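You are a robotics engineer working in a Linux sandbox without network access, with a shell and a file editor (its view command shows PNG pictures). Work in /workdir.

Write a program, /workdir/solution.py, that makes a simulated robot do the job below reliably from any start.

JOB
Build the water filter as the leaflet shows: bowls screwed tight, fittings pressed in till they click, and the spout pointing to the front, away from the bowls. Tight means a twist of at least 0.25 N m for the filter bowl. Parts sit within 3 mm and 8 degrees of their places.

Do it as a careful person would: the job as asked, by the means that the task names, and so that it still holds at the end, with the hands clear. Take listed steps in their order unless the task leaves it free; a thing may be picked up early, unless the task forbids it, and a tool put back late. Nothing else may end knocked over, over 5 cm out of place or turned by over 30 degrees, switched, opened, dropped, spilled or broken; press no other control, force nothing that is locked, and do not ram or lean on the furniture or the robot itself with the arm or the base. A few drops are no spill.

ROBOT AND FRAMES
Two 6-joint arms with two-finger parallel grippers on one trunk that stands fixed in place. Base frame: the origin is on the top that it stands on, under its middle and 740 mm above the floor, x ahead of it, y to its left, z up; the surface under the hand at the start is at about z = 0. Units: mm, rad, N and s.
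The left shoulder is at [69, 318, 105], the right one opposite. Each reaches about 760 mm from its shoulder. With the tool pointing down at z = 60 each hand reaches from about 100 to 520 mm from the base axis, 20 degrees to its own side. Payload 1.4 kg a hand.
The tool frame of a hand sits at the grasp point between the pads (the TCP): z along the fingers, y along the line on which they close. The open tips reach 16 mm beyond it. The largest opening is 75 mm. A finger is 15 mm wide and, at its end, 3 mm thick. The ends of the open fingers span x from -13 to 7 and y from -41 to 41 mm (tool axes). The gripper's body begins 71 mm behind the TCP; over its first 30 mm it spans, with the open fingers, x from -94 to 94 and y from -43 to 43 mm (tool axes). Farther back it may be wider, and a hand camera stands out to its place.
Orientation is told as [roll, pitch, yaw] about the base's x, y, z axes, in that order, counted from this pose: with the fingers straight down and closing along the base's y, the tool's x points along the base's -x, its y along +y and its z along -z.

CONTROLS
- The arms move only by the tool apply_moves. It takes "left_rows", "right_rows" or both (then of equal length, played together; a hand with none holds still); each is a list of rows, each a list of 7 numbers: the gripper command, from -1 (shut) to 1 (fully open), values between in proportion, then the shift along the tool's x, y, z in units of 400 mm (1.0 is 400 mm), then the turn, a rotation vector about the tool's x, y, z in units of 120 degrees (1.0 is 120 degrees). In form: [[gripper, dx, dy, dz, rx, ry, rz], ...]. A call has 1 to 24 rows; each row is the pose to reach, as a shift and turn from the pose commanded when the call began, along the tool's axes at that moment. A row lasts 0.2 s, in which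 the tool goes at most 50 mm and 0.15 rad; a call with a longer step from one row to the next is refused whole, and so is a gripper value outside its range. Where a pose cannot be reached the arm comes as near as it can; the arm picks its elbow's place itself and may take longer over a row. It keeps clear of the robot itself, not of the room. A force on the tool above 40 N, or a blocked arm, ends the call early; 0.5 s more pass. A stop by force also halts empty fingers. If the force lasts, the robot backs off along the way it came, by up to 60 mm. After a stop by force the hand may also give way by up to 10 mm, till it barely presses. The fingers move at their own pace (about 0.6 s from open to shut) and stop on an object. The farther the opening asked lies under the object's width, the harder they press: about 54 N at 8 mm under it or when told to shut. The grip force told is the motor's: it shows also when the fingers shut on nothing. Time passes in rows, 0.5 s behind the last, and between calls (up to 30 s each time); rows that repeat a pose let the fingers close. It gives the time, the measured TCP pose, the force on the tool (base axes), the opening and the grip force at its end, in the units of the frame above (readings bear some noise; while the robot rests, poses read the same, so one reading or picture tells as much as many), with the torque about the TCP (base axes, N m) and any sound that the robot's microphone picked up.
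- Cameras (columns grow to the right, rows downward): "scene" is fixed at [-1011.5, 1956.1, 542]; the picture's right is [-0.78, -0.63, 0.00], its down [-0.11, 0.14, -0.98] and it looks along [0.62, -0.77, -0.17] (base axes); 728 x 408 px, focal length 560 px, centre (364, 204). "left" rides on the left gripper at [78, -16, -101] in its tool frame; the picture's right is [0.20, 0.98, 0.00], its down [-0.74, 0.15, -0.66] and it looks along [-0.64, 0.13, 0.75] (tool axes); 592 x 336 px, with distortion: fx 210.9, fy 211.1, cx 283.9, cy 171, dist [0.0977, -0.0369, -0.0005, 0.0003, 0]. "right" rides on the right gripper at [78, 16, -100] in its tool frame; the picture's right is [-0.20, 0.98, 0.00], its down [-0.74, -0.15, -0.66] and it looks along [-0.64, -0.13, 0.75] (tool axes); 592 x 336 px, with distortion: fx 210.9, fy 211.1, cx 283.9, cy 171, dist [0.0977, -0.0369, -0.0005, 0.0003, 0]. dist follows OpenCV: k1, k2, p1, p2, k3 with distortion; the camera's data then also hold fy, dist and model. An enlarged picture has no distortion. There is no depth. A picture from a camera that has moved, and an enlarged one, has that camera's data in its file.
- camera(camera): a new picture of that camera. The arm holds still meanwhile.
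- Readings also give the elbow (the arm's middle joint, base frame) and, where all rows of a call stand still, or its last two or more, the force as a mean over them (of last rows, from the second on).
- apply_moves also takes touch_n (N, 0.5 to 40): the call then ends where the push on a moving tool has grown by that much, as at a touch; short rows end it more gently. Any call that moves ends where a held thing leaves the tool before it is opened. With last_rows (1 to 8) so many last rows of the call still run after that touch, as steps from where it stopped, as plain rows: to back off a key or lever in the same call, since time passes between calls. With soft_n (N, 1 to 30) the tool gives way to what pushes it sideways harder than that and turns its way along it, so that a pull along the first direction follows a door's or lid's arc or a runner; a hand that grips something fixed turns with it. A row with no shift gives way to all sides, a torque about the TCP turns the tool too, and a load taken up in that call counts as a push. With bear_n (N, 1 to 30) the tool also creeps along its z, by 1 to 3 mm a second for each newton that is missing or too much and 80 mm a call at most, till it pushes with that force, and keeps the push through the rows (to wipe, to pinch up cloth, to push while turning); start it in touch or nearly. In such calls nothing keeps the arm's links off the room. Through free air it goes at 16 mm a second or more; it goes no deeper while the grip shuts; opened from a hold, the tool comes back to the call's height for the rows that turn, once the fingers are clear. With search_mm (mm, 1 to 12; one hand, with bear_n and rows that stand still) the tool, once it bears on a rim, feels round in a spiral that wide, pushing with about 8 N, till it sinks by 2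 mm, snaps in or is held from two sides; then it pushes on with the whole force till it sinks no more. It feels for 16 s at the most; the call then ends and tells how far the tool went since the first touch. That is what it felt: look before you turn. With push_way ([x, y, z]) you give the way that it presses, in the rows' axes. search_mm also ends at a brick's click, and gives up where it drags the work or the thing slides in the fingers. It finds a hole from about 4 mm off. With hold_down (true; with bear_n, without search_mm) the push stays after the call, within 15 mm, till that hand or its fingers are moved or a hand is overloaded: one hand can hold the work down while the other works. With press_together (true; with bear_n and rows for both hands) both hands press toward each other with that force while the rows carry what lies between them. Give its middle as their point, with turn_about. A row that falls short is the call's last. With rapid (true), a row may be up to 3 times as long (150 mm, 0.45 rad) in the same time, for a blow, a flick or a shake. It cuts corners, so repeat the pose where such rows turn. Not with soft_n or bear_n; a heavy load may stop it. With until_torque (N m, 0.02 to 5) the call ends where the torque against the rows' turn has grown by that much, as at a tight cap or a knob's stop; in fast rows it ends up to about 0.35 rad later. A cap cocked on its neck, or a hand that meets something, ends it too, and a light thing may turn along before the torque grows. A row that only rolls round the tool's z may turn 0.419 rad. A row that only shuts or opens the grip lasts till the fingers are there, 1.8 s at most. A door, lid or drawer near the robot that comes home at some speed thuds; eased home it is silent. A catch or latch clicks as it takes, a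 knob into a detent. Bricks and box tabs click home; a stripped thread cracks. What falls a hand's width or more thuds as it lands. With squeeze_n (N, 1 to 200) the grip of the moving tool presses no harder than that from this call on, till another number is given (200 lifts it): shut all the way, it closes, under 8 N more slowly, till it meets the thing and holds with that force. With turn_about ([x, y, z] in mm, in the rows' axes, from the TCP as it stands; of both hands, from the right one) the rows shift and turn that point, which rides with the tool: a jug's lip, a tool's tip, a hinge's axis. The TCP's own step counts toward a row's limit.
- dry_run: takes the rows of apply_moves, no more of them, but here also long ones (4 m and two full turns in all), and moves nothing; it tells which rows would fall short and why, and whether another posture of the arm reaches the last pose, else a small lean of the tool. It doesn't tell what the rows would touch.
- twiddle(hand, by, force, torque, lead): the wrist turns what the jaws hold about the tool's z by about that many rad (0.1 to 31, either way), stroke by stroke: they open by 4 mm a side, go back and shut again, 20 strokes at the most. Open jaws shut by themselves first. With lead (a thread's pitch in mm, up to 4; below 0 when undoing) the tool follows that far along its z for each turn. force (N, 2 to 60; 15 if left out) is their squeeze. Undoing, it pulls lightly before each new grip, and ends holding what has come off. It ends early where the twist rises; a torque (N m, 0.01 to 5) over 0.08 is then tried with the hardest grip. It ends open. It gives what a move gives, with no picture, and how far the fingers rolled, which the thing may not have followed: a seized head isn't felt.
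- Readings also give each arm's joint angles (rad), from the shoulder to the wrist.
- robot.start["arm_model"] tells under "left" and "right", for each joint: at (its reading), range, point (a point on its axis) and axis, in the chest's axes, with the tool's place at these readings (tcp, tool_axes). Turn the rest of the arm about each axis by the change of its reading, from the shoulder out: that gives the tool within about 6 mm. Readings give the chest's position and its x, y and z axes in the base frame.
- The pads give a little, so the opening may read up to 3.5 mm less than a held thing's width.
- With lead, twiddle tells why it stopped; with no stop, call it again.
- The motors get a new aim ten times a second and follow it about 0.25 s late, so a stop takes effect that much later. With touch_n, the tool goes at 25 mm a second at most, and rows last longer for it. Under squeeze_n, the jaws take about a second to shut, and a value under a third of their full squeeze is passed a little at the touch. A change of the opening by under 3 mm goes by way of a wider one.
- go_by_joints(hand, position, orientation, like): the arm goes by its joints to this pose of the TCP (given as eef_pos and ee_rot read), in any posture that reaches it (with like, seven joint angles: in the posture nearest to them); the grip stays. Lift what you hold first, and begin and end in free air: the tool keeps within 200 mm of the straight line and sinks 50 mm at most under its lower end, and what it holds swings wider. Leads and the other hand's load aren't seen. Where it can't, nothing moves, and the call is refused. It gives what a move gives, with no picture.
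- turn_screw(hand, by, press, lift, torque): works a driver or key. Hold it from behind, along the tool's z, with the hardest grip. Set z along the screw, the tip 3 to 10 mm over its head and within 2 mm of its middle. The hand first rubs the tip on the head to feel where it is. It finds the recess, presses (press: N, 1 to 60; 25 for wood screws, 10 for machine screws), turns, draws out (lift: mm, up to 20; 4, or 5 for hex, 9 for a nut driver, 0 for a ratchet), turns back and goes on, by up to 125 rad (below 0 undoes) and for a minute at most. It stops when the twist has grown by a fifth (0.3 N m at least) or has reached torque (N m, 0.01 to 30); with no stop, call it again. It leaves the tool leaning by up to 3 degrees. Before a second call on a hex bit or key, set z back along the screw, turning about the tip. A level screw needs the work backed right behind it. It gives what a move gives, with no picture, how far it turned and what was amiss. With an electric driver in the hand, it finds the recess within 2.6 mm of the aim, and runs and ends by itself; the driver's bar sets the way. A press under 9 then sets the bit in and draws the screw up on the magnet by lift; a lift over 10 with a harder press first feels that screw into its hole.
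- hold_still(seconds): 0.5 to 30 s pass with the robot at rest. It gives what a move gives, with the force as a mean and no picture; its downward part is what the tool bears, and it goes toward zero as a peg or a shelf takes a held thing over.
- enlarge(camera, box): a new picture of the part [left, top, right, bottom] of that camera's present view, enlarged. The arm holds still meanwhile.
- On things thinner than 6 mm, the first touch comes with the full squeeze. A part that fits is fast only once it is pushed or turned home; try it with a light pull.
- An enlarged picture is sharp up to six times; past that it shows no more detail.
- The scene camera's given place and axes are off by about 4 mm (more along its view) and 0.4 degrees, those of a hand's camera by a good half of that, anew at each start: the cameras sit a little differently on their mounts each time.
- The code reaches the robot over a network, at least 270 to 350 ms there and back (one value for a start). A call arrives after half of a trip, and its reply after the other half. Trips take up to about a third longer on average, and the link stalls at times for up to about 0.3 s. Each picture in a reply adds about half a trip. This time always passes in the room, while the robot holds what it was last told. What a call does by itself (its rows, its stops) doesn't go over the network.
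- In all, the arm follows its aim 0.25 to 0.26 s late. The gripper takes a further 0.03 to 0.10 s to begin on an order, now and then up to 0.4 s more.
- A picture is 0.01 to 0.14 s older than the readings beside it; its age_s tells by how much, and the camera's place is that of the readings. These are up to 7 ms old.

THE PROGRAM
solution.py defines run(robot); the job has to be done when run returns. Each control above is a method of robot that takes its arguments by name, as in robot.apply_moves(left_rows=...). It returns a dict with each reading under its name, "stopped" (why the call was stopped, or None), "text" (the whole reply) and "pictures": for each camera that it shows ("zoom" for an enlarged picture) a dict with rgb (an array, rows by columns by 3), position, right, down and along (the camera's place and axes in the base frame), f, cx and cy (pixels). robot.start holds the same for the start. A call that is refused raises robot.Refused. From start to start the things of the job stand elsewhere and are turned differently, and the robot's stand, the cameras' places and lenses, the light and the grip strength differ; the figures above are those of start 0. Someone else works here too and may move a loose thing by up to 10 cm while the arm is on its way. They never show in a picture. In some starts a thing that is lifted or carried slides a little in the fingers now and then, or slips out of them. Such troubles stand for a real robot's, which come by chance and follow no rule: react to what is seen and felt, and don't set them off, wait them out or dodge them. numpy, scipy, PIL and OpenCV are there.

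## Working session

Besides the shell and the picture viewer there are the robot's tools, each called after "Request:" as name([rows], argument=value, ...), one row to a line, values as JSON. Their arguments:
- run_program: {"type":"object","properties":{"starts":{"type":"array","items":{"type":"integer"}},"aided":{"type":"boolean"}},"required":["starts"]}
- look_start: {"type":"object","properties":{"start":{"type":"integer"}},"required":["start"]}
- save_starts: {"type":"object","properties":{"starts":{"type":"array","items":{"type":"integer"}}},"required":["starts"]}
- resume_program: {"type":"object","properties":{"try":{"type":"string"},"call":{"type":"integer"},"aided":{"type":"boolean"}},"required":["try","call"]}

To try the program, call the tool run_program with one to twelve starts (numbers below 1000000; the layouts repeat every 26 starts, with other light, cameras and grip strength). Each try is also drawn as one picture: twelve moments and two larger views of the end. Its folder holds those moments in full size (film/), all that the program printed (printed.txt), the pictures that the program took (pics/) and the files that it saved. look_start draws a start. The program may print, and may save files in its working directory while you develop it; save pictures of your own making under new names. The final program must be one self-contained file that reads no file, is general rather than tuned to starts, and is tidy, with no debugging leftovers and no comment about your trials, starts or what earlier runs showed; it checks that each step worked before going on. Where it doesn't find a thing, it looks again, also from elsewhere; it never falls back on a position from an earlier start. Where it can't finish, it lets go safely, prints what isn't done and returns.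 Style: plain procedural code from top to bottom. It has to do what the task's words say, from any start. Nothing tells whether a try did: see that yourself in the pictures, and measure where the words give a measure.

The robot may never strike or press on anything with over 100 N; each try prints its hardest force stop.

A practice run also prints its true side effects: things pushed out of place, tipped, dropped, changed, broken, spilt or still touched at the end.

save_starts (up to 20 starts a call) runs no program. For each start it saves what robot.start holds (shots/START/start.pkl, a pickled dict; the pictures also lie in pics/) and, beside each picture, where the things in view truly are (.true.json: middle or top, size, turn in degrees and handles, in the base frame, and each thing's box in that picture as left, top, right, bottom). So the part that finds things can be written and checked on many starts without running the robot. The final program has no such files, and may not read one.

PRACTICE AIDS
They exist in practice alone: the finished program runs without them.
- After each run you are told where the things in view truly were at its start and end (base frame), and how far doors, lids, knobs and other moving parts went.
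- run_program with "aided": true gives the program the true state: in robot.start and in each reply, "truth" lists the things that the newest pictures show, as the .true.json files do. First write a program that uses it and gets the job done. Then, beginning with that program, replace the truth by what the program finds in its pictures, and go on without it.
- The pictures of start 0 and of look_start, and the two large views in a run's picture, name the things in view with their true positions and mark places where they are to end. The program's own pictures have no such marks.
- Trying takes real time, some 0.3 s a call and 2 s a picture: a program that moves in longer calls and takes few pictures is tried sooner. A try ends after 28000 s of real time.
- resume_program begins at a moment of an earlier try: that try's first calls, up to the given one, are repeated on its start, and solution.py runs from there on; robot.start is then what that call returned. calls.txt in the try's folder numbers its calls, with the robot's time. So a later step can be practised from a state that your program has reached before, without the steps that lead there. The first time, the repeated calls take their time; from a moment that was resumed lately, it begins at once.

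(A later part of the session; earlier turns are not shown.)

```bash
cd /workdir; cat src/h_find.py src/i_plan.py
```

```text
# ---------------------------------------------------------------- finding things
# The pictures are laid onto level planes. What really is at a plane's height comes out sharp there.

CELL = 2.0
LYING = about(1, np.pi / 2)
# The ways in which each kind can rest: its pose over the spot, and in how many headings to try it.
RESTS = {
    "knob": [(pose(), 1), (shift(0, 0, 33) @ DOWN, 1), (shift(-22, 0, 13) @ LYING, 24)],
    "nipple": [(pose(), 1), (shift(0, 0, 46) @ DOWN, 1), (shift(-23, 0, 11.5) @ LYING @ about(1, 4 * DEG), 24)],
    "ring": [(shift(0, 0, z), 1) for z in (20, 8, 0)],
    "cartridge": [(pose(), 1), (shift(-42, 0, 18) @ LYING, 36)],
    "bowl": [(pose(), 1), (shift(0, 0, 107) @ DOWN, 1), (shift(-53, 0, 27.3) @ LYING, 36)],
    "spout": [(shift(0, 0, 7), 24)] + [(shift(-65, 0, 15) @ about(1, 94.5 * DEG) @ about(2, a), 48) for a in (0, np.pi)],
}


def chart(views, low, high):
    """An area of the table, with the pictures that show it."""
    xs, ys = (np.arange(a, b, CELL) for a, b in zip(low, high))
    return {"views": [(view, view_camera(view)) for view in views], "planes": {},
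            "spots": np.stack(np.meshgrid(xs, ys, indexing="ij"), -1)}


def sights(area, points):
    """For each picture: where a grid of points lies in it, and how much it counts there."""
    for view, camera in area["views"]:
        local = place(inv(camera), points).astype(np.float32)
        far, pixels = np.linalg.norm(local, axis=-1), to_pixels(view, local)
        weight = (cv2.erode(pick(view["open"], pixels), np.ones((3, 3))) * (local[..., 2] > 30)
                  * np.clip(300 / far, 0, 1) ** 2 * np.clip((camera[2, 3] - points[..., 2]) / far, 0, 1) ** 3)
        yield view, pixels, weight[..., None]


def vote(area, height, colour):
    """The share of the pictures that show a colour at each spot of a plane."""
    votes, total = 0, 0.03
    for view, pixels, weight in sights(area, np.insert(area["spots"], 2, height, axis=-1)):
        votes = votes + weight[..., 0] * pick(colour_map(view["smooth"], view["grey"], colour), pixels)
        total = total + weight[..., 0]
    return votes / total


def lay_out(area, points):
    """At a grid of points: the edges that the pictures agree on (as doubled angles), and their mean colour."""
    edges, colour, total = 0, 0, 0.03
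    for view, pixels, weight in sights(area, points):
        smooth = pick(view["smooth"], pixels)
        tone = tone_of(smooth)
        dx, dy = cv2.Sobel(tone, -1, 0, 1) / 8, cv2.Sobel(tone, -1, 1, 0) / 8
        doubled = np.stack([(dx * dx - dy * dy).sum(2), 2 * (dx * dy).sum(2)], -1)
        edges = edges + weight * doubled / (np.linalg.norm(doubled, axis=-1, keepdims=True) + 0.06 ** 2)
        colour, total = colour + weight * (smooth / view["grey"]), total + weight
    return (edges / total).astype(np.float32), ((colour + 0.03) / total).astype(np.float32)


def level(area, height, what):
    """One layer of the plane at a height, in per cent: a colour's map, or a component (0, 1) of the edges."""
    height, planes = 6.5 * round(height / 6.5), area["planes"]
    if height not in planes:
        edges, colour = lay_out(area, np.insert(area["spots"], 2, height, axis=-1))
        planes[height] = {k: np.rint(100 * edges[..., k]).astype(np.int8) for k in (0, 1)}
        planes[height]["rgb"] = np.rint(100 * np.minimum(colour, 2.5)).astype(np.uint8)
    if what not in planes[height]:
        planes[height][what] = np.rint(100 * colour_map(planes[height]["rgb"], 100, what)).astype(np.int8)
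    return planes[height][what]


def gather(area, points, what, weights):
    """For each spot, the weighted mean of a layer at these points round it."""
    size = area["spots"].shape[:2]
    total = np.zeros(size, np.float32)
    for (x, y, z), weight in zip(points, weights):
        to, source = zip(*((slice(max(-k, 0), n - max(k, 0)), slice(max(k, 0), n + min(k, 0)))
                           for k, n in zip((round(x / CELL), round(y / CELL)), size)))
        total[to] += np.float32(0.01 * weight / len(points)) * level(area, z, what)[source]
    return total


def thin_out(count, most):
    return np.unique(np.linspace(0, count - 1, most).astype(int))


def top_marks(shape):
    """Seen from above: points and directions of a shape's edges, and points on its surface."""
    points, directions = outline(shape, np.array([0.1, 0, 3000]), 4000)
    keep = np.abs(directions[:, 2]) < 0.7
    keep = np.nonzero(keep)[0][thin_out(keep.sum(), 60)]
    axes = [np.arange(points[:, k].min(), points[:, k].max(), 1.5) for k in (0, 1)] + [np.arange(145, -1, -2.0)]
    grid = np.stack(np.meshgrid(*axes, indexing="ij"), -1)
    inside = np.any([is_inside(body, place(inv(at), grid)) for body, at in shape], 0)
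    i, j = np.nonzero(ndimage.binary_erosion(inside.any(2), np.ones((2, 2))))
    surface = grid[i, j, inside[i, j].argmax(1)]
    return points[keep], directions[keep], surface[thin_out(len(surface), 24)]


def candidates(area, kind, colour, floor=0.0):
    """The best matches for a part, in every way that it can rest: (score, pose), best first."""
    found = []
    for rest, headings in RESTS[kind]:
        rest = shift(0, 0, floor) @ rest
        points, directions, surface = top_marks(moved(rest, SHAPES[kind]))
        lengthwise = np.abs(directions[:, 0]) > np.abs(directions[:, 1])
        best, best_turn = 0, 0
        for turn in np.arange(headings) * 2 * np.pi / headings:
            score = gather(area, place(about(2, turn), surface), colour, np.ones(len(surface)))
            for group in (lengthwise, ~lengthwise):
                turned = place(about(2, turn), points[group])
                doubled = 2 * (np.arctan2(directions[group, 1], directions[group, 0]) + turn)
                agreement = gather(area, turned, 0, -np.cos(doubled)) + gather(area, turned, 1, -np.sin(doubled))
                score *= np.sqrt(np.maximum(agreement, 0))
            best, best_turn = np.maximum(best, score), np.where(score > best, turn, best_turn)
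        for i, j in zip(*np.nonzero((best == ndimage.maximum_filter(best, 11)) & (best > 0.08))):
            found.append((best[i, j], shift(*area["spots"][i, j], 0) @ about(2, best_turn[i, j]) @ rest))
    return sorted(found, key=lambda match: -match[0])


def middle_of(kind, frame):
    return place(frame, np.mean([HULLS[kind][0][0], HULLS[kind][-1][1]], 0))


def upended(kind, frame):
    return frame @ shift(0, 0, HULLS[kind][-1][1][2]) @ DOWN


def fit_part(views, kind, frame, doubt, search=3.0, hiders=()):
    """As fit, with the doubt along and about the room's axes, round the part's middle."""
    middle = pose(place=middle_of(kind, frame))
    result = fit(views, moved(inv(middle) @ frame, SHAPES[kind]), middle, doubt, search, hiders)
    return dict(result, pose=result["pose"] @ inv(middle) @ frame)


def best_fit(views, kind, guesses, doubt, search, hiders=()):
    """Fits a part from one guess after another, till one fits well. Gives the best result."""
    best = None
    for frame in guesses:
        for reach in (search, 1.4):
            result = fit_part(views, kind, frame, doubt, reach, hiders)
            frame = result["pose"]
        if best is None or result["score"] > best["score"] + 0.04:
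            best = result
        if best["score"] > 0.62:
            break
    return best


def best_views(area, point, count=5):
    worth = []
    for view, camera in area["views"]:
        local = place(inv(camera), point + 15 * np.vstack([np.eye(3), -np.eye(3)]))
        worth.append(pick(view["open"], to_pixels(view, local)).mean() * view["f"] / np.linalg.norm(local[0]))
    return [area["views"][k][0] for k in np.argsort(worth)[::-1][:count] if worth[k] > 0.3 * max(worth)]


def is_free(kind, frame, others, slack):
    """Whether a part at this pose would leave the other things their room."""
    balls = part_balls(kind, frame)
    return all((distances(balls[:, :3], obstacle) - balls[:, 3]).min() > -slack for obstacle in others)


def solid_things(skip=None):
    """The base and what is on it, the loose parts, and the robot's feet."""
    return feet_obstacles() + base_obstacles() + [piece for part in WORLD["loose"] if part is not skip
                                                  for piece in part_rods(part["kind"], part["pose"])]


def best_match(area, kind, matches):
    """Of the matches that stand free, the one whose outline fits best: (worth, pose). A match counts less
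    where a close look has failed before."""
    best, things = (0.0, None), solid_things()
    rings = [rod(part["pose"][:3, 3] - [0, 0, 30], part["pose"][:3, 3] + [0, 0, 10], 34)
             for part in WORLD["loose"] if part["kind"] == "ring"]
    free = (match for match in matches if is_free(kind, match[1], things + rings, 5))
    for score, frame in itertools.islice(free, 10):
        middle = middle_of(kind, frame)
        score *= 0.6 ** sum(np.linalg.norm(middle - spot) < 15 for spot in WORLD["doubted"])
        if score > 1.4 * best[0]:
            views = best_views(area, middle, 4)
            frame = fit_part(views, kind, frame, (4, 4, 2, 0.02, 0.02, 0.15))["pose"]
            singly = [fit_part([view], kind, frame, (3, 3, 1, 0.01, 0.01, 0.02), 2.5, things) for view in views]
            share = sum(one["score"] * one["count"] for one in singly) / (sum(one["count"] for one in singly) + 20)
            best = max(best, (score * share ** 1.5 * (1 if frame[2, 2] > 0.9 else 0.9), frame), key=lambda match: match[0])
    return best


def find_racks(area):
    """Wooden boards and the pegs that stand in them, as blocks. The rings' board is left to ring_stand."""
    blocks, away = [], np.ones(area["spots"].shape[:2], bool)
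    for part in WORLD["loose"]:
        if part["kind"] == "ring":
            away &= np.linalg.norm(area["spots"] - part["pose"][:2, 3], axis=-1) > 58
    for colour, heights, top, share, least in (("wood", (13,), 19, 0.55, 400), ("yellow", (26, 59), 96, 0.3, 8),
                                               ("purple", (33, 85), 117, 0.25, 8)):
        mask = away & (np.min([vote(area, height, colour) for height in heights], 0) > share)
        count, labels = cv2.connectedComponents(ndimage.binary_opening(mask, np.ones((3, 3))).astype(np.uint8))
        for spots in (area["spots"][labels == k] for k in range(1, count)):
            if len(spots) >= least:
                (x, y), size, angle = cv2.minAreaRect(spots.astype(np.float32))
                half = (max(size[0] / 2, 9), max(size[1] / 2, 9), top)
                blocks.append(block(shift(x, y, 0) @ about(2, angle * DEG), half))
    return [fixture for fixture in blocks if fixture[1][2] < 20
            or all(is_free(part["kind"], part["pose"], [fixture], 8) for part in WORLD["loose"])]


def ring_stand(area, ring):
    """A ring waits on a bar across a board. The bar's edges show through it and tell its direction."""
    grid = np.stack(np.meshgrid(np.arange(-14, 15, 1.5), np.arange(-14, 15, 1.5), 4, indexing="ij"), -1)[:, :, 0]
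    doubled = lay_out(area, grid + ring[:3, 3])[0].mean((0, 1))
    frame = shift(*ring[:2, 3], 0) @ about(2, np.arctan2(-doubled[1], -doubled[0]) / 2)
    return [block(frame, (34, 8, 21)), block(frame, (34, 45, 9))] if 13 < ring[2, 3] < 27 else []


def find_leaflets(area):
    """The leaflets lean back on their stands: their print comes out sharp on the right sloping plane."""
    slope, width, feet = about(1, 30 * DEG), 430, np.arange(450, 640, 8)
    up, across = np.meshgrid(np.arange(10, 170, 3.0), np.arange(-750, 750, 3.0), indexing="ij")
    sheet = place(slope, np.stack([0 * up, across, up], -1))
    sharp = np.array([(lay_out(area, sheet + [x, 0, 0])[0] ** 2).sum(-1).mean(0) for x in feet])
    sharp = ndimage.uniform_filter1d(sharp, width // 3, axis=1, mode="constant")
    blocks, least = [], 0.3 * sharp.max()
    while sharp.max() > least:
        i, j = np.unravel_index(sharp.argmax(), sharp.shape)
        stands = [block(shift(x, across[0, j], 0) @ slope @ shift(60, 0, 155), (62, width / 2 + 5, 165)) for x in feet[i:]]
        blocks += [stand for stand in stands
                   if all(is_free(part["kind"], part["pose"], [stand], 3) for part in WORLD["loose"])][:1]
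        sharp[:, np.abs(across[0] - across[0, j]) < width + 40] = 0
    return blocks


def find_clutter(area):
    """The spots of the table that show something other than a part, or that weren't seen."""
    edges = np.hypot(0.01 * level(area, 6, 0), 0.01 * level(area, 6, 1))
    busy = ndimage.binary_opening((edges > 0.35) | (vote(area, 0, "grey") < 0.3), np.ones((2, 2)))
    spots = np.insert(area["spots"][busy], 2, 5, axis=-1)
    for part in WORLD["loose"]:
        for piece in part_rods(part["kind"], part["pose"]):
            spots = spots[distances(spots, piece) > 25]
    return spots[::5, :2]


def missing_parts():
    """Kind and colour of each part that is still to be fitted and whose place isn't known, large ones first."""
    wanted = [step[1:3] for step in STEPS[len(WORLD["fitted"]):]]
    for part in WORLD["loose"] + [arm["held"] for arm in ARMS.values() if arm["held"]]:
        wanted.remove((part["kind"], part["colour"]))
    return sorted(wanted, key=lambda want: ("bowl", "cartridge", "ring", "knob", "nipple", "spout").index(want[0]))


def find_parts(area, least, on_deck=False):
    """Enters the missing parts that an area shows, on the table and, if asked, on the base's deck."""
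    matches = {}
    for kind, colour in missing_parts():
        if (kind, colour) not in matches:
            found = candidates(area, kind, colour)
            for match in candidates(area, kind, colour, DECK) if on_deck else ():
                if (np.abs(place(inv(WORLD["base"]), middle_of(kind, match[1]))[:2]) < (155, 60)).all():
                    found.append(match)
            matches[kind, colour] = sorted(found, key=lambda match: -match[0])
        worth, frame = best_match(area, kind, matches[kind, colour])
        if worth > least:
            WORLD["loose"].append({"kind": kind, "colour": colour, "pose": frame, "worth": worth})
            WORLD["fixtures"] += ring_stand(area, frame) if kind == "ring" else []


def take_stock(views):
    """Enters every missing part that pictures of the whole table show; the first time, the fixtures too."""
    area, first = chart(views, (-40, -340), (660, 700)), WORLD["clutter"] is None
    if first:
        WORLD["fixtures"] = []
    find_parts(area, 0.04, not first)
    if first:
        WORLD["fixtures"] += find_racks(area) + find_leaflets(area)
        WORLD["clutter"] = find_clutter(area)


# ---------------------------------------------------------------- choosing grasps
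# The fingers close square to a part's axis. A grasp is a grip, a lean about the closing line and a
# spin about the part's axis.

# Height of the pinch on the axis, the pinch's x and z in the tool's frame, and how good that grip is.
GRIPS = {"knob": [(23, 0, 5, 1), (24, 1, 9, 0.8)],
         "nipple": [(34, 0, 7, 1), (33, 1, 10.5, 0.8)],
         "ring": [(2.2, 2, 11, 1), (2.2, 2, 13.5, 0.6)],
         "cartridge": [(66, -1, 0, 1), (72, 0, 4, 0.8), (45, 0, 3, 0.7)],
         "bowl": [(76, -1, 0, 1), (90, -1, 0, 0.8), (55, 0, 0, 0.7)],
         "spout": [(95, -1, 2, 1), (78, 0, 5, 0.9), (78, 1, 9.5, 0.7), (60, 1, 9.5, 0.8)]}
WIDTH = {"knob": 26, "nipple": 16, "ring": 55, "cartridge": 36, "bowl": 54, "spout": 12}
BEST_LEAN = {"knob": 20, "nipple": 20, "ring": 20, "cartridge": 20, "bowl": 35, "spout": 20}
# How far over its seat a part hangs clear.
RISE = {"knob": 20, "nipple": 20, "ring": 40, "cartridge": 28, "bowl": 106, "spout": 20}
# How far over its seat a part meets the opening.
ENTRY = {"knob": 12, "nipple": 12, "ring": 18, "cartridge": 19.8, "bowl": 13.5, "spout": 12}
RING_DROP = 6
# The radius of table that a part needs to be laid down.
FOOTPRINT = {"knob": 30, "nipple": 30, "ring": 35, "cartridge": 45, "bowl": 50, "spout": 75}
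STEADY_RESTS = {kind: [RESTS[kind][k] for k in rests] for kind, rests in {
    "knob": [2], "nipple": [2], "ring": [2], "cartridge": [0, 1], "bowl": [0, 2], "spout": [1, 2]}.items()}
LEANS = np.arange(-175, 181, 7.5) * DEG
SPINS = np.arange(0, 360, 10) * DEG
BACK_OFF = 65
GAP = 17


def grasps(kind):
    """Tool poses in the part's frame, by grip, lean and spin."""
    return np.array([about(2, SPINS) @ (shift(0, 0, height) @ about(1, -LEANS) @ DOWN @ shift(-x, 0, -z))[:, None]
                     for height, x, z, _ in GRIPS[kind]])


def rate(hand, kind, tools, rise, obstacles):
    """How well (0 to 1) the open hand can come to each tool pose, and rise from it."""
    flat = tools.reshape(-1, 4, 4)
    worth = np.zeros(len(flat))
    down = np.nonzero(flat[:, 2, 2] < -0.2)[0]
    path = ([flat[down] @ shift(0, 0, -BACK_OFF * share) for share in (0, 0.25, 0.6, 1)]
            + [shift(0, 0, rise * share) @ flat[down] for share in (0.5, 1)])
    q = joints_for(hand, np.array(path))
    room = joint_room(hand, q).min(0)
    good = np.nonzero((room > 0.04) & (np.abs(q - q[0]).max((0, 2)) < 0.9))[0]
    least = np.full(len(good), 16.0)
    for waypoint in q:
        if len(good):
            least = np.minimum(least, clearance(hand, waypoint[good], WIDTH[kind] + GAP, obstacles, limit=16))
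            good, least = good[least > 2], least[least > 2]
    worth[down[good]] = np.sqrt(np.clip(room[good] / 0.3, 0, 1) * (least - 2) / 14)
    for posture in (posture for whose, posture in WORLD["shunned"] if whose == hand):
        worth[down[good]] *= 1 - 0.8 * np.exp(-((q[:, good] - posture) ** 2).sum(-1).min(0) / 0.4 ** 2)
    return worth.reshape(tools.shape[:-2])


def station_obstacles(hand, part, frame):
    """What a hand has to avoid while it takes or leaves a part at a pose."""
    return thing_obstacles(part, 7) + robot_obstacles(hand, parked) + part_rods(part["kind"], frame, 5)


def station_worth(hand, part, frame, rise):
    return rate(hand, part["kind"], frame @ grasps(part["kind"]), rise, station_obstacles(hand, part, frame))


def release_pose(kind, seat):
    """Where a part is let go: a ring a little above its seat."""
    return WORLD["base"] @ seat @ shift(0, 0, RING_DROP * (kind == "ring"))


def seat_worth(hand, part, seat):
    """The worth of each grasp at the seat. A bowl needs room to turn."""
    kind = part["kind"]
    worth = station_worth(hand, part, release_pose(kind, seat), RISE[kind])
    strokes = (5, 8, 11, 14) if kind == "bowl" else (1, 3)
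    return np.mean([ndimage.minimum_filter1d(worth, size, mode="wrap") for size in strokes], 0)


def join(kind, at_start, at_end, to_seat):
    """The worth of each grasp for a move from one station to another."""
    at_end = at_end if kind == "spout" else at_end.max(2, keepdims=True)
    lean = np.exp(-0.5 * ((LEANS / DEG - BEST_LEAN[kind]) / 45) ** 2) if to_seat else np.ones(len(LEANS))
    return at_start * at_end * lean[:, None] * np.array([grip[3] for grip in GRIPS[kind]])[:, None, None]


def best_plan(part, hand, worth, station=None):
    """A plan: the part, the hand, the best of the grasps, and where to lay the part down if not at its seat."""
    worth = worth * RANDOM.lognormal(0, WORLD["variety"], worth.shape)
    return {"worth": worth.max(), "part": part, "hand": hand, "station": station,
            "grasp": grasps(part["kind"])[np.unravel_index(worth.argmax(), worth.shape)]}


def best_of(plans):
    return max(plans, key=lambda plan: plan["worth"], default={"worth": 0.0})


def direct_plan(part, at_seat):
    """The best way to take a part straight to its seat. Both ends of a lying cartridge are alike."""
    plans = []
    for _ in range(2 if part["kind"] == "cartridge" and abs(part["pose"][2, 2]) < 0.5 else 1):
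        if plans:
            part["pose"] = upended(part["kind"], part["pose"])
        plans += [dict(best_plan(part, hand, join(part["kind"], station_worth(hand, part, part["pose"], 25),
                                                  at_seat[hand], True)), pose=part["pose"]) for hand in SIDE]
    part["pose"] = best_of(plans)["pose"]
    return best_of(plans)


def free_stations(part):
    """Poses in which a part can be laid down on the bare table, away from everything and in easy reach."""
    spots = np.array(list(itertools.product(np.arange(120, 481, 15), np.arange(-300, 601, 15), [25.0])))
    room = np.min([distances(spots, thing) for thing in thing_obstacles(part)[1:] + feet_obstacles()], 0)
    room = np.minimum(room, KDTree(WORLD["clutter"]).query(spots[:, :2])[0])
    reach = np.hypot(spots[:, 0] - 60, np.abs(spots[:, 1]) - 300)
    worth = np.minimum(room, 120) - 0.2 * np.abs(reach - 320) - 1000 * (room < FOOTPRINT[part["kind"]] + 10)
    stations = []
    for _ in range(4):
        best = worth.argmax()
        for rest, headings in STEADY_RESTS[part["kind"]] if worth[best] > -500 else ():
            stations += [shift(*spots[best, :2], 0) @ about(2, turn * DEG) @ rest
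                         for turn in range(0, 360, 30 if headings > 1 else 360)]
        worth[np.linalg.norm(spots - spots[best], axis=1) < 130] = -1000
    return stations


def port_stations(seat):
    """The spout can wait in its port, not yet pressed in, with any heading that clears the bowls."""
    frames = WORLD["base"] @ seat @ about(2, np.arange(15, 360, 15) * DEG)
    return [frame for frame in frames if is_free("spout", frame @ shift(0, 0, 2), base_obstacles()[len(PORTS) + 1:], -8)]


def detour_plan(part, at_seat, stations):
    """The best way to put a part down so that it can be taken to its seat from there."""
    kind, best = part["kind"], {"worth": 0.0}
    at_start = {hand: station_worth(hand, part, part["pose"], 25) for hand in SIDE}
    for station in stations if any(worth.any() for worth in at_start.values()) else ():
        there = {hand: station_worth(hand, part, station, 25) for hand in SIDE}
        onward = max(join(kind, there[hand], at_seat[hand], True).max() for hand in SIDE)
        for hand in SIDE:
            worth = join(kind, at_start[hand], there[hand], False)
            best = best_of([best, best_plan(part, hand, worth * onward / (worth + onward + 1e-9), station)])
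    return best


def own_plan(parts, seat, leeway):
    """The best way to take one of some like parts straight to a seat or, if that is poor, by a detour.
    The arm may come nearer than usual to the robot's own body by the leeway; the controller guards that."""
    WORLD["leeway"] = leeway
    at_seat = {hand: seat_worth(hand, parts[0], seat) for hand in SIDE}
    plan = best_of(direct_plan(part, at_seat) for part in parts)
    for part in parts if plan["worth"] < 0.12 else ():
        stations = port_stations(seat) if part["kind"] == "spout" else free_stations(part)
        detour = detour_plan(part, at_seat, stations)
        plan = best_of([plan, dict(detour, worth=0.7 * detour["worth"])])
    WORLD["leeway"] = 0
    return plan


def plan_step(kind, colour, seat):
    """The next move for a step: with its own part if there is a fair one, else a neighbour out of the way."""
    parts = [part for part in WORLD["loose"] if (part["kind"], part["colour"]) == (kind, colour)]
    if not parts:
        raise Trouble(f"no {colour} {kind} was found")
    parts = [part for part in parts if is_started(part["pose"], kind, seat)] or parts
    for leeway in (0, 4, 9):
        plan = own_plan(parts, seat, leeway)
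        if plan["worth"] > 0.025:
            return plan

    def gap(other):
        return np.linalg.norm(middle_of(kind, parts[0]["pose"]) - middle_of(other["kind"], other["pose"]))
    for other in sorted((other for other in WORLD["loose"] if 0 < gap(other) < 150), key=gap):
        anyhow = dict.fromkeys(SIDE, np.ones(grasps(other["kind"]).shape[:3]))
        aside = detour_plan(other, anyhow, free_stations(other))
        if aside["worth"] > 0.05:
            return aside
    if plan["worth"] == 0:
        raise Trouble(f"there is no way to take the {kind}")
    return plan


def is_started(frame, kind, seat):
    """Whether a part at this pose has entered its seat."""
    local = inv(WORLD["base"] @ seat) @ frame
    return (np.hypot(*local[:2, 3]) < 7 and local[2, 3] < ENTRY[kind] - 1 and local[2, 2] > 0.95
            and (kind != "spout" or abs(spin_of(local)) < 40 * DEG))
```

```bash
cd /workdir; cat src/j_work.py src/k_screw.py
```

```text
# ---------------------------------------------------------------- taking a part

NEARBY = np.array([(0, 0), (1, 0), (-1, 0), (0, 1), (0, -1), (1, 1), (-1, -1), (1, -1), (-1, 1)])
# How a held part may have moved in the fingers: along its axis, and about the closing line.
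SMALL_SLIDES = [(0, 0), (1.5, 0), (-1.5, 0), (0, 0.11), (0, -0.11), (0, 0.22), (0, -0.22)]
LARGE_SLIDES = [(along, swing) for along in (8, -8) for swing in (0, 0.17, -0.17)] + [(16, 0), (-16, 0), (0, 0.36), (0, -0.36)]


def extent(kind, frame, margin=0):
    """Points all round a part."""
    balls = part_balls(kind, frame)
    return (balls[:, None, :3] + (balls[:, None, 3:] + margin) * np.vstack([np.eye(3), -np.eye(3)])).reshape(-1, 3)


def forget(part):
    WORLD["loose"] = [other for other in WORLD["loose"] if other is not part]
    WORLD["last_spot"] = middle_of(part["kind"], part["pose"])


def look_at_part(hand, part, search):
    """Measures a loose part's pose from close by."""
    kind, expected = part["kind"], part["pose"]
    view, hiders = take_view(hand, extent(kind, expected, 3 * search)), solid_things(part)
    nearby, doubt = shift(*(2 * search * NEARBY.T), 0), (5, 5, 2, 0.02, 0.02, 0.1)
    result = best_fit([view], kind, nearby @ expected, doubt, search, hiders)
    if result["count"] < 25:
        return
    if kind in ("knob", "nipple", "bowl") and result["score"] < 0.6:
        reverse = best_fit([view], kind, nearby @ upended(kind, expected), doubt, search, hiders)
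        if reverse["score"] > max(result["score"] + 0.1, 0.45):
            part["pose"] = reverse["pose"]
            raise Trouble(f"the {kind} is the other way round")
    if result["score"] < (0.3 if kind == "spout" else 0.38):
        forget(part)
        WORLD["doubted"].append(WORLD["last_spot"])
        raise Trouble(f"the {kind} isn't where it was seen")
    part["pose"] = result["pose"]


def is_holding(hand):
    return ARMS[hand]["width"] > 0.5 * WIDTH[ARMS[hand]["held"]["kind"]]


def centred(in_hand):
    """The fingers bring a part's axis into the plane midway between them."""
    axis = in_hand[:3, 2]
    pinch = in_hand[:3, 3] - axis * (axis @ in_hand[:3, 3])
    turn = Rotation.from_rotvec(np.cross(axis, unit(axis * [1, 0, 1]))).as_matrix()
    return pose(turn, pinch * [1, 0, 1]) @ pose(place=-pinch) @ in_hand


def take(hand, part, grasp):
    """Closes the fingers on a loose part."""
    arm, kind = ARMS[hand], part["kind"]
    travel(hand, reachable(hand, part["pose"] @ grasp @ shift(0, 0, -BACK_OFF)), WIDTH[kind] + GAP)
    look_at_part(hand, part, 5)
    glide(hand, part["pose"] @ grasp @ shift(0, 0, -32))
    look_at_part(hand, part, 2)
    goal = part["pose"] @ grasp
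    glide(hand, goal, 8)
    settle(hand, goal, -14 * goal[:3, 2], 1.8, most=9)
    if np.linalg.norm(miss(hand, goal, (0, 0, 8))) > 7:
        WORLD["shunned"].append((hand, joints_now(hand)))
        raise Trouble(f"the fingers don't get round the {kind}")
    in_hand = centred(inv(tool_now(hand)) @ part["pose"])
    set_opening(hand, 0)
    forget(part)
    if abs(arm["width"] - WIDTH[kind] + 1) > 4.5:
        set_opening(hand, WIDTH[kind] + GAP)
        raise Trouble(f"the fingers missed the {kind}")
    arm["held"] = dict(part, in_hand=in_hand, tries=0)


def load_pose(hand):
    return tool_now(hand) @ ARMS[hand]["held"]["in_hand"]


def measure_load(hand, view):
    """Measures how the held part sits in the fingers. It may have slid or swung between them."""
    held = ARMS[hand]["held"]
    kind, tool, best = held["kind"], view_camera(view) @ inv(camera_mount(hand)), None
    if not is_holding(hand):
        raise Trouble(f"the {kind} has left the fingers")
    doubt = (2, 1, 2, 0.04, 0.06, 0.04) if kind == "spout" else (2, 1, 2, 0.015, 0.06, 0.015)
    for number, (along, swing) in enumerate(SMALL_SLIDES + LARGE_SLIDES):
        in_hand = shift(*(along * held["in_hand"][:3, 2])) @ about(1, swing) @ centred(held["in_hand"])
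        for reach in (3, 1.2):
            result = fit([view], moved(in_hand, SHAPES[kind]), tool, doubt, reach)
            in_hand = inv(tool) @ result["pose"] @ in_hand
        if best is None or result["score"] > best[0] + 0.03:
            best = result["score"], in_hand
        if number >= len(SMALL_SLIDES) - 1 and best[0] > 0.62:
            break
    if best[0] > 0.3:
        held["in_hand"] = best[1]


def lift(hand):
    glide(hand, shift(0, 0, 30) @ tool_now(hand), 8)
    measure_load(hand, take_view(hand, extent(ARMS[hand]["held"]["kind"], load_pose(hand), 6)))


# ---------------------------------------------------------------- placing a part

def measure_seat(views, seat, hiders):
    """Where a seat is, as an arm sees it in its present posture."""
    shape, best = moved(inv(seat), assembly()), None
    for frame in WORLD["base"] @ seat @ shift(*(9 * NEARBY.T), 0):
        for reach in (4, 1.5):
            result = fit(views, shape, frame, (4, 4, 3, 0.01, 0.01, 0.02), reach, hiders)
            frame = result["pose"]
        if best is None or result["score"] > best["score"] + 0.04:
            best = result
        if best["score"] > 0.56:
            break
    if best["score"] < 0.3:
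        WORLD["base_moved"] = True
        raise Trouble("the base isn't where it was seen")
    base, ends = on_table(best["pose"] @ inv(seat)), [(-155, 0, 0), (155, 0, 0)]
    if np.linalg.norm(place(base, ends) - place(WORLD["base"], ends), axis=1).max() > 7:
        WORLD["base"] = base
    return best["pose"]


def look_at_work(hand, seat):
    """Measures the held part and its seat in the same pictures. Gives the seat's pose."""
    kind = ARMS[hand]["held"]["kind"]
    near = np.vstack([extent(kind, load_pose(hand)), extent(kind, WORLD["base"] @ seat)])
    views = [take_view(hand), take_view(hand, near)]
    measure_load(hand, views[1])
    return measure_seat(views, seat, part_rods(kind, load_pose(hand)))


def tool_for(hand, frame):
    """The tool pose that puts the held part at a pose; a round part keeps its spin."""
    held = ARMS[hand]["held"]
    spin = 0 if held["kind"] == "spout" else spin_of(inv(frame) @ load_pose(hand))
    return frame @ about(2, spin) @ inv(held["in_hand"])


def offset_from(hand, frame):
    """Where the held part is in a frame."""
    return (inv(frame) @ load_pose(hand))[:3, 3]


def push(hand, goal, point, force):
    """Aims at a tool pose while pressing down at a point."""
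    q = reachable(hand, goal)
    follow(hand, [q], jacobian(hand, q, point).T @ [0, 0, -force, 0, 0, 0], rest=3, learn=0)


def bring_over(hand, target, rise):
    """Carries the held part to above a pose."""
    held = ARMS[hand]["held"]
    kind = held["kind"]
    park(other_hand(hand))
    tools = target @ about(2, np.zeros(1) if kind == "spout" else SPINS) @ inv(held["in_hand"])
    worth = rate(hand, kind, tools, rise, station_obstacles(hand, held, target))
    if not worth.any():
        held["tries"] = HELD_TRIES
        raise Trouble(f"the {kind} can't be placed as it is held")
    room = np.mean([ndimage.minimum_filter1d(worth, size, mode="wrap") for size in (1, 3, 5)], 0)
    travel(hand, reachable(hand, shift(0, 0, rise + 5) @ tools[room.argmax()]))


def enter(hand, mouth):
    """Lines the held part up over an opening and dips it in, with the shoulder alone: the other joints then
    stay where they are. Tells whether it went in."""
    held = ARMS[hand]["held"]
    q = reachable(hand, tool_for(hand, mouth))
    down = np.eye(6)[1] / -jacobian(hand, q, mouth[:3, 3])[2, 1]
    settle(hand, tool_at(hand, q - 5 * down), (0, 0, 8), (0.9, 0.9, 2.5), held["in_hand"][:3, 3])
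    depth = {"bowl": 2.5, "spout": 6.5}.get(held["kind"], 4)
    path = joints_now(hand) + np.outer(np.linspace(0, offset_from(hand, mouth)[2] + max(8, depth + 4), 7)[1:], down)
    for extra in (0, 900, 1800):
        follow(hand, path[-1:] if extra else path, extra * unit(down), learn=0)
        if offset_from(hand, mouth)[2] < -depth:
            return True
    return False


def line_up(hand, seat, height):
    """Starts the held part into an opening at a height over its seat, and gives the seat's pose. If it
    doesn't go in, it is tried to the sides, most of all along the line of sight, where pictures tell least."""
    frame = WORLD["base"] @ seat
    for towards, across in ((0, 0), (0, 0), (2.2, 0), (-2.2, 0), (0, 1.8), (0, -1.8), (4.4, 0), (-4.4, 0)):
        for _ in range(3):
            hover = tool_for(hand, frame @ shift(0, 0, height + 9))
            if np.linalg.norm(miss(hand, hover, ARMS[hand]["held"]["in_hand"][:3, 3])) > 5:
                glide(hand, hover, 7)
            frame = look_at_work(hand, seat)
            now = inv(frame @ shift(0, 0, height + 9)) @ load_pose(hand)
            if np.linalg.norm(now[:3, 3]) < 8 and now[2, 2] > np.cos(5 * DEG):
                break
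        x, y, _ = (inv(frame) @ tool_now(hand) @ camera_mount(hand))[:3, 3]
        if enter(hand, frame @ pose(place=place(about(2, np.arctan2(y, x)), (towards, across, height)))):
            return frame
        glide(hand, shift(0, 0, 9) @ tool_now(hand), 4)
    raise Trouble(f"the {ARMS[hand]['held']['kind']} doesn't go in")


def lower(hand, frame, height):
    """Lowers a part that has entered its seat, straight down. Gives the tool's goal."""
    goal = tool_for(hand, frame @ shift(*offset_from(hand, frame)[:2], height))
    glide(hand, goal, 3, learn=0)
    return goal


def press_in(hand, frame):
    """Presses a fitting into its port, harder each time, till it clicks."""
    goal = lower(hand, frame, 0)
    for force in (5, 9, 13, 18, 24):
        if not WORLD["clicked"]:
            push(hand, goal, frame[:3, 3], force)


def let_go(hand, frame):
    """Releases the held part, which stays at about this pose, and draws the hand back."""
    arm = ARMS[hand]
    part = {"kind": arm["held"]["kind"], "colour": arm["held"]["colour"], "pose": frame}
    set_opening(hand, WIDTH[part["kind"]] + GAP)
    arm["held"] = None
    WORLD["loose"].append(part)
    withdraw(hand, tool_now(hand) @ shift(0, 0, -BACK_OFF))
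    return part


def withdraw(hand, goal):
    """Moves straight towards a pose, as far as the arm reaches."""
    q = joints_for(hand, straight(tool_now(hand), goal))
    smooth = np.abs(np.diff(q, axis=0, prepend=[joints_now(hand)])).max(1) < 0.4
    count = np.cumprod((joint_room(hand, q) > -0.05) & smooth).sum()
    if count:
        follow(hand, q[:count])


def lay_down(hand, station):
    """Puts the held part down: on the table, or loosely into a port."""
    kind = ARMS[hand]["held"]["kind"]
    bring_over(hand, station, 25)
    if kind == "spout" and station[2, 3] > DECK:
        lower(hand, line_up(hand, inv(WORLD["base"]) @ station, ENTRY[kind]), 4)
    else:
        measure_load(hand, take_view(hand, extent(kind, load_pose(hand), 6)))
        glide(hand, tool_for(hand, shift(0, 0, 8) @ station))
        goal = tool_for(hand, station)
        glide(hand, goal, 3, learn=0)
        push(hand, goal, middle_of(kind, station), 2)
    let_go(hand, station)


# ---------------------------------------------------------------- screwing a bowl on

PITCH = 3.0
# The reading at which a bowl is tight. It includes up to 0.2 N m of the arm's own friction.
TIGHT = 0.65


def twist(hand, frame):
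    """The torque with which the hand turns clockwise about a seat's axis."""
    arm = ARMS[hand]
    return arm["moment"][2] + np.cross((tool_now(hand) - frame)[:3, 3], arm["force"])[2] / 1000


def stroke_range(hand, frame, grip, spin):
    """The least and the greatest spin, on either side of the present one, that the hand has room for."""
    spins = spin + np.arange(-150, 151, 10) * DEG
    obstacles = station_obstacles(hand, ARMS[hand]["held"], frame)
    worth = rate(hand, "bowl", frame @ shift(0, 0, 4) @ about(2, spins) @ grip, 0, obstacles)
    for least in (0.3, 0.15, 0):
        labels = ndimage.label((worth > least) | (spins == spin))[0]
        free = spins[labels == labels[len(spins) // 2]]
        if np.ptp(free) > 1:
            break
    if np.ptp(free) < 0.3:
        raise Trouble("there is no room to turn the bowl")
    return free[0], free[-1]


def turn_bowl(hand, frame, grip, start, end, step, force=0, **options):
    """Turns the hand about a bowl's axis, bearing down with a force. Gives the spin that it has reached."""
    spins = np.linspace(start, end, int(abs(end - start) / step + 0.99) + 1)[1:]
    path = reachable(hand, frame @ about(2, spins) @ grip)
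    down = jacobian(hand, path[len(path) // 2], frame[:3, 3]).T @ [0, 0, -force, 0, 0, 0]
    try:
        follow(hand, path, down, learn=0, **options)
    except Trouble:
        if not options or not is_holding(hand):
            raise
        return start + spin_of(inv(frame @ about(2, start)) @ tool_now(hand) @ inv(grip))
    return end


def screw_on(hand, frame):
    """Screws the held bowl down, stroke by stroke, till it is tight."""
    now = inv(frame) @ load_pose(hand)
    height, spin = now[2, 3], spin_of(now)
    grip = inv(frame @ shift(0, 0, height) @ about(2, spin)) @ tool_now(hand)
    ARMS[hand]["held"]["in_hand"] = inv(grip)
    low, high = stroke_range(hand, frame, grip, spin)
    turned = 0.0
    while turned < 28:
        above = max(min(height, 9.5) - PITCH * turned / (2 * np.pi), 0)
        level = frame @ shift(0, 0, above)
        if spin < low + 0.15:
            set_opening(hand, FULL_OPENING - 2)
            renew_order(hand)
            follow(hand, reachable(hand, level @ about(2, np.linspace(spin, high, 18)[1:]) @ grip))
            settle(hand, level @ about(2, high) @ grip, (0, 0, 6), (3, 3, 5), tries=3)
            set_opening(hand, 0)
            spin = high
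        if not is_holding(hand):
            raise Trouble("the bowl has left the fingers")
        start = spin
        step = 0.1 if turned + spin - low < 14 else 0.05 if turned + spin - low < 18 else 0.03
        spin = turn_bowl(hand, level, grip, spin, low, step, 2.5 if turned < 3 else 0, until_torque=0.3)
        for _ in range(6 if spin != low or twist(hand, frame) > 0.33 else 0):
            if twist(hand, frame) < TIGHT and spin > low - 0.1:
                spin = turn_bowl(hand, level, grip, spin, spin - 0.04, 0.04)
        if twist(hand, frame) >= TIGHT:
            return
        turned += max(start - spin, 0.2)
    raise Trouble("the bowl doesn't get tight")
```

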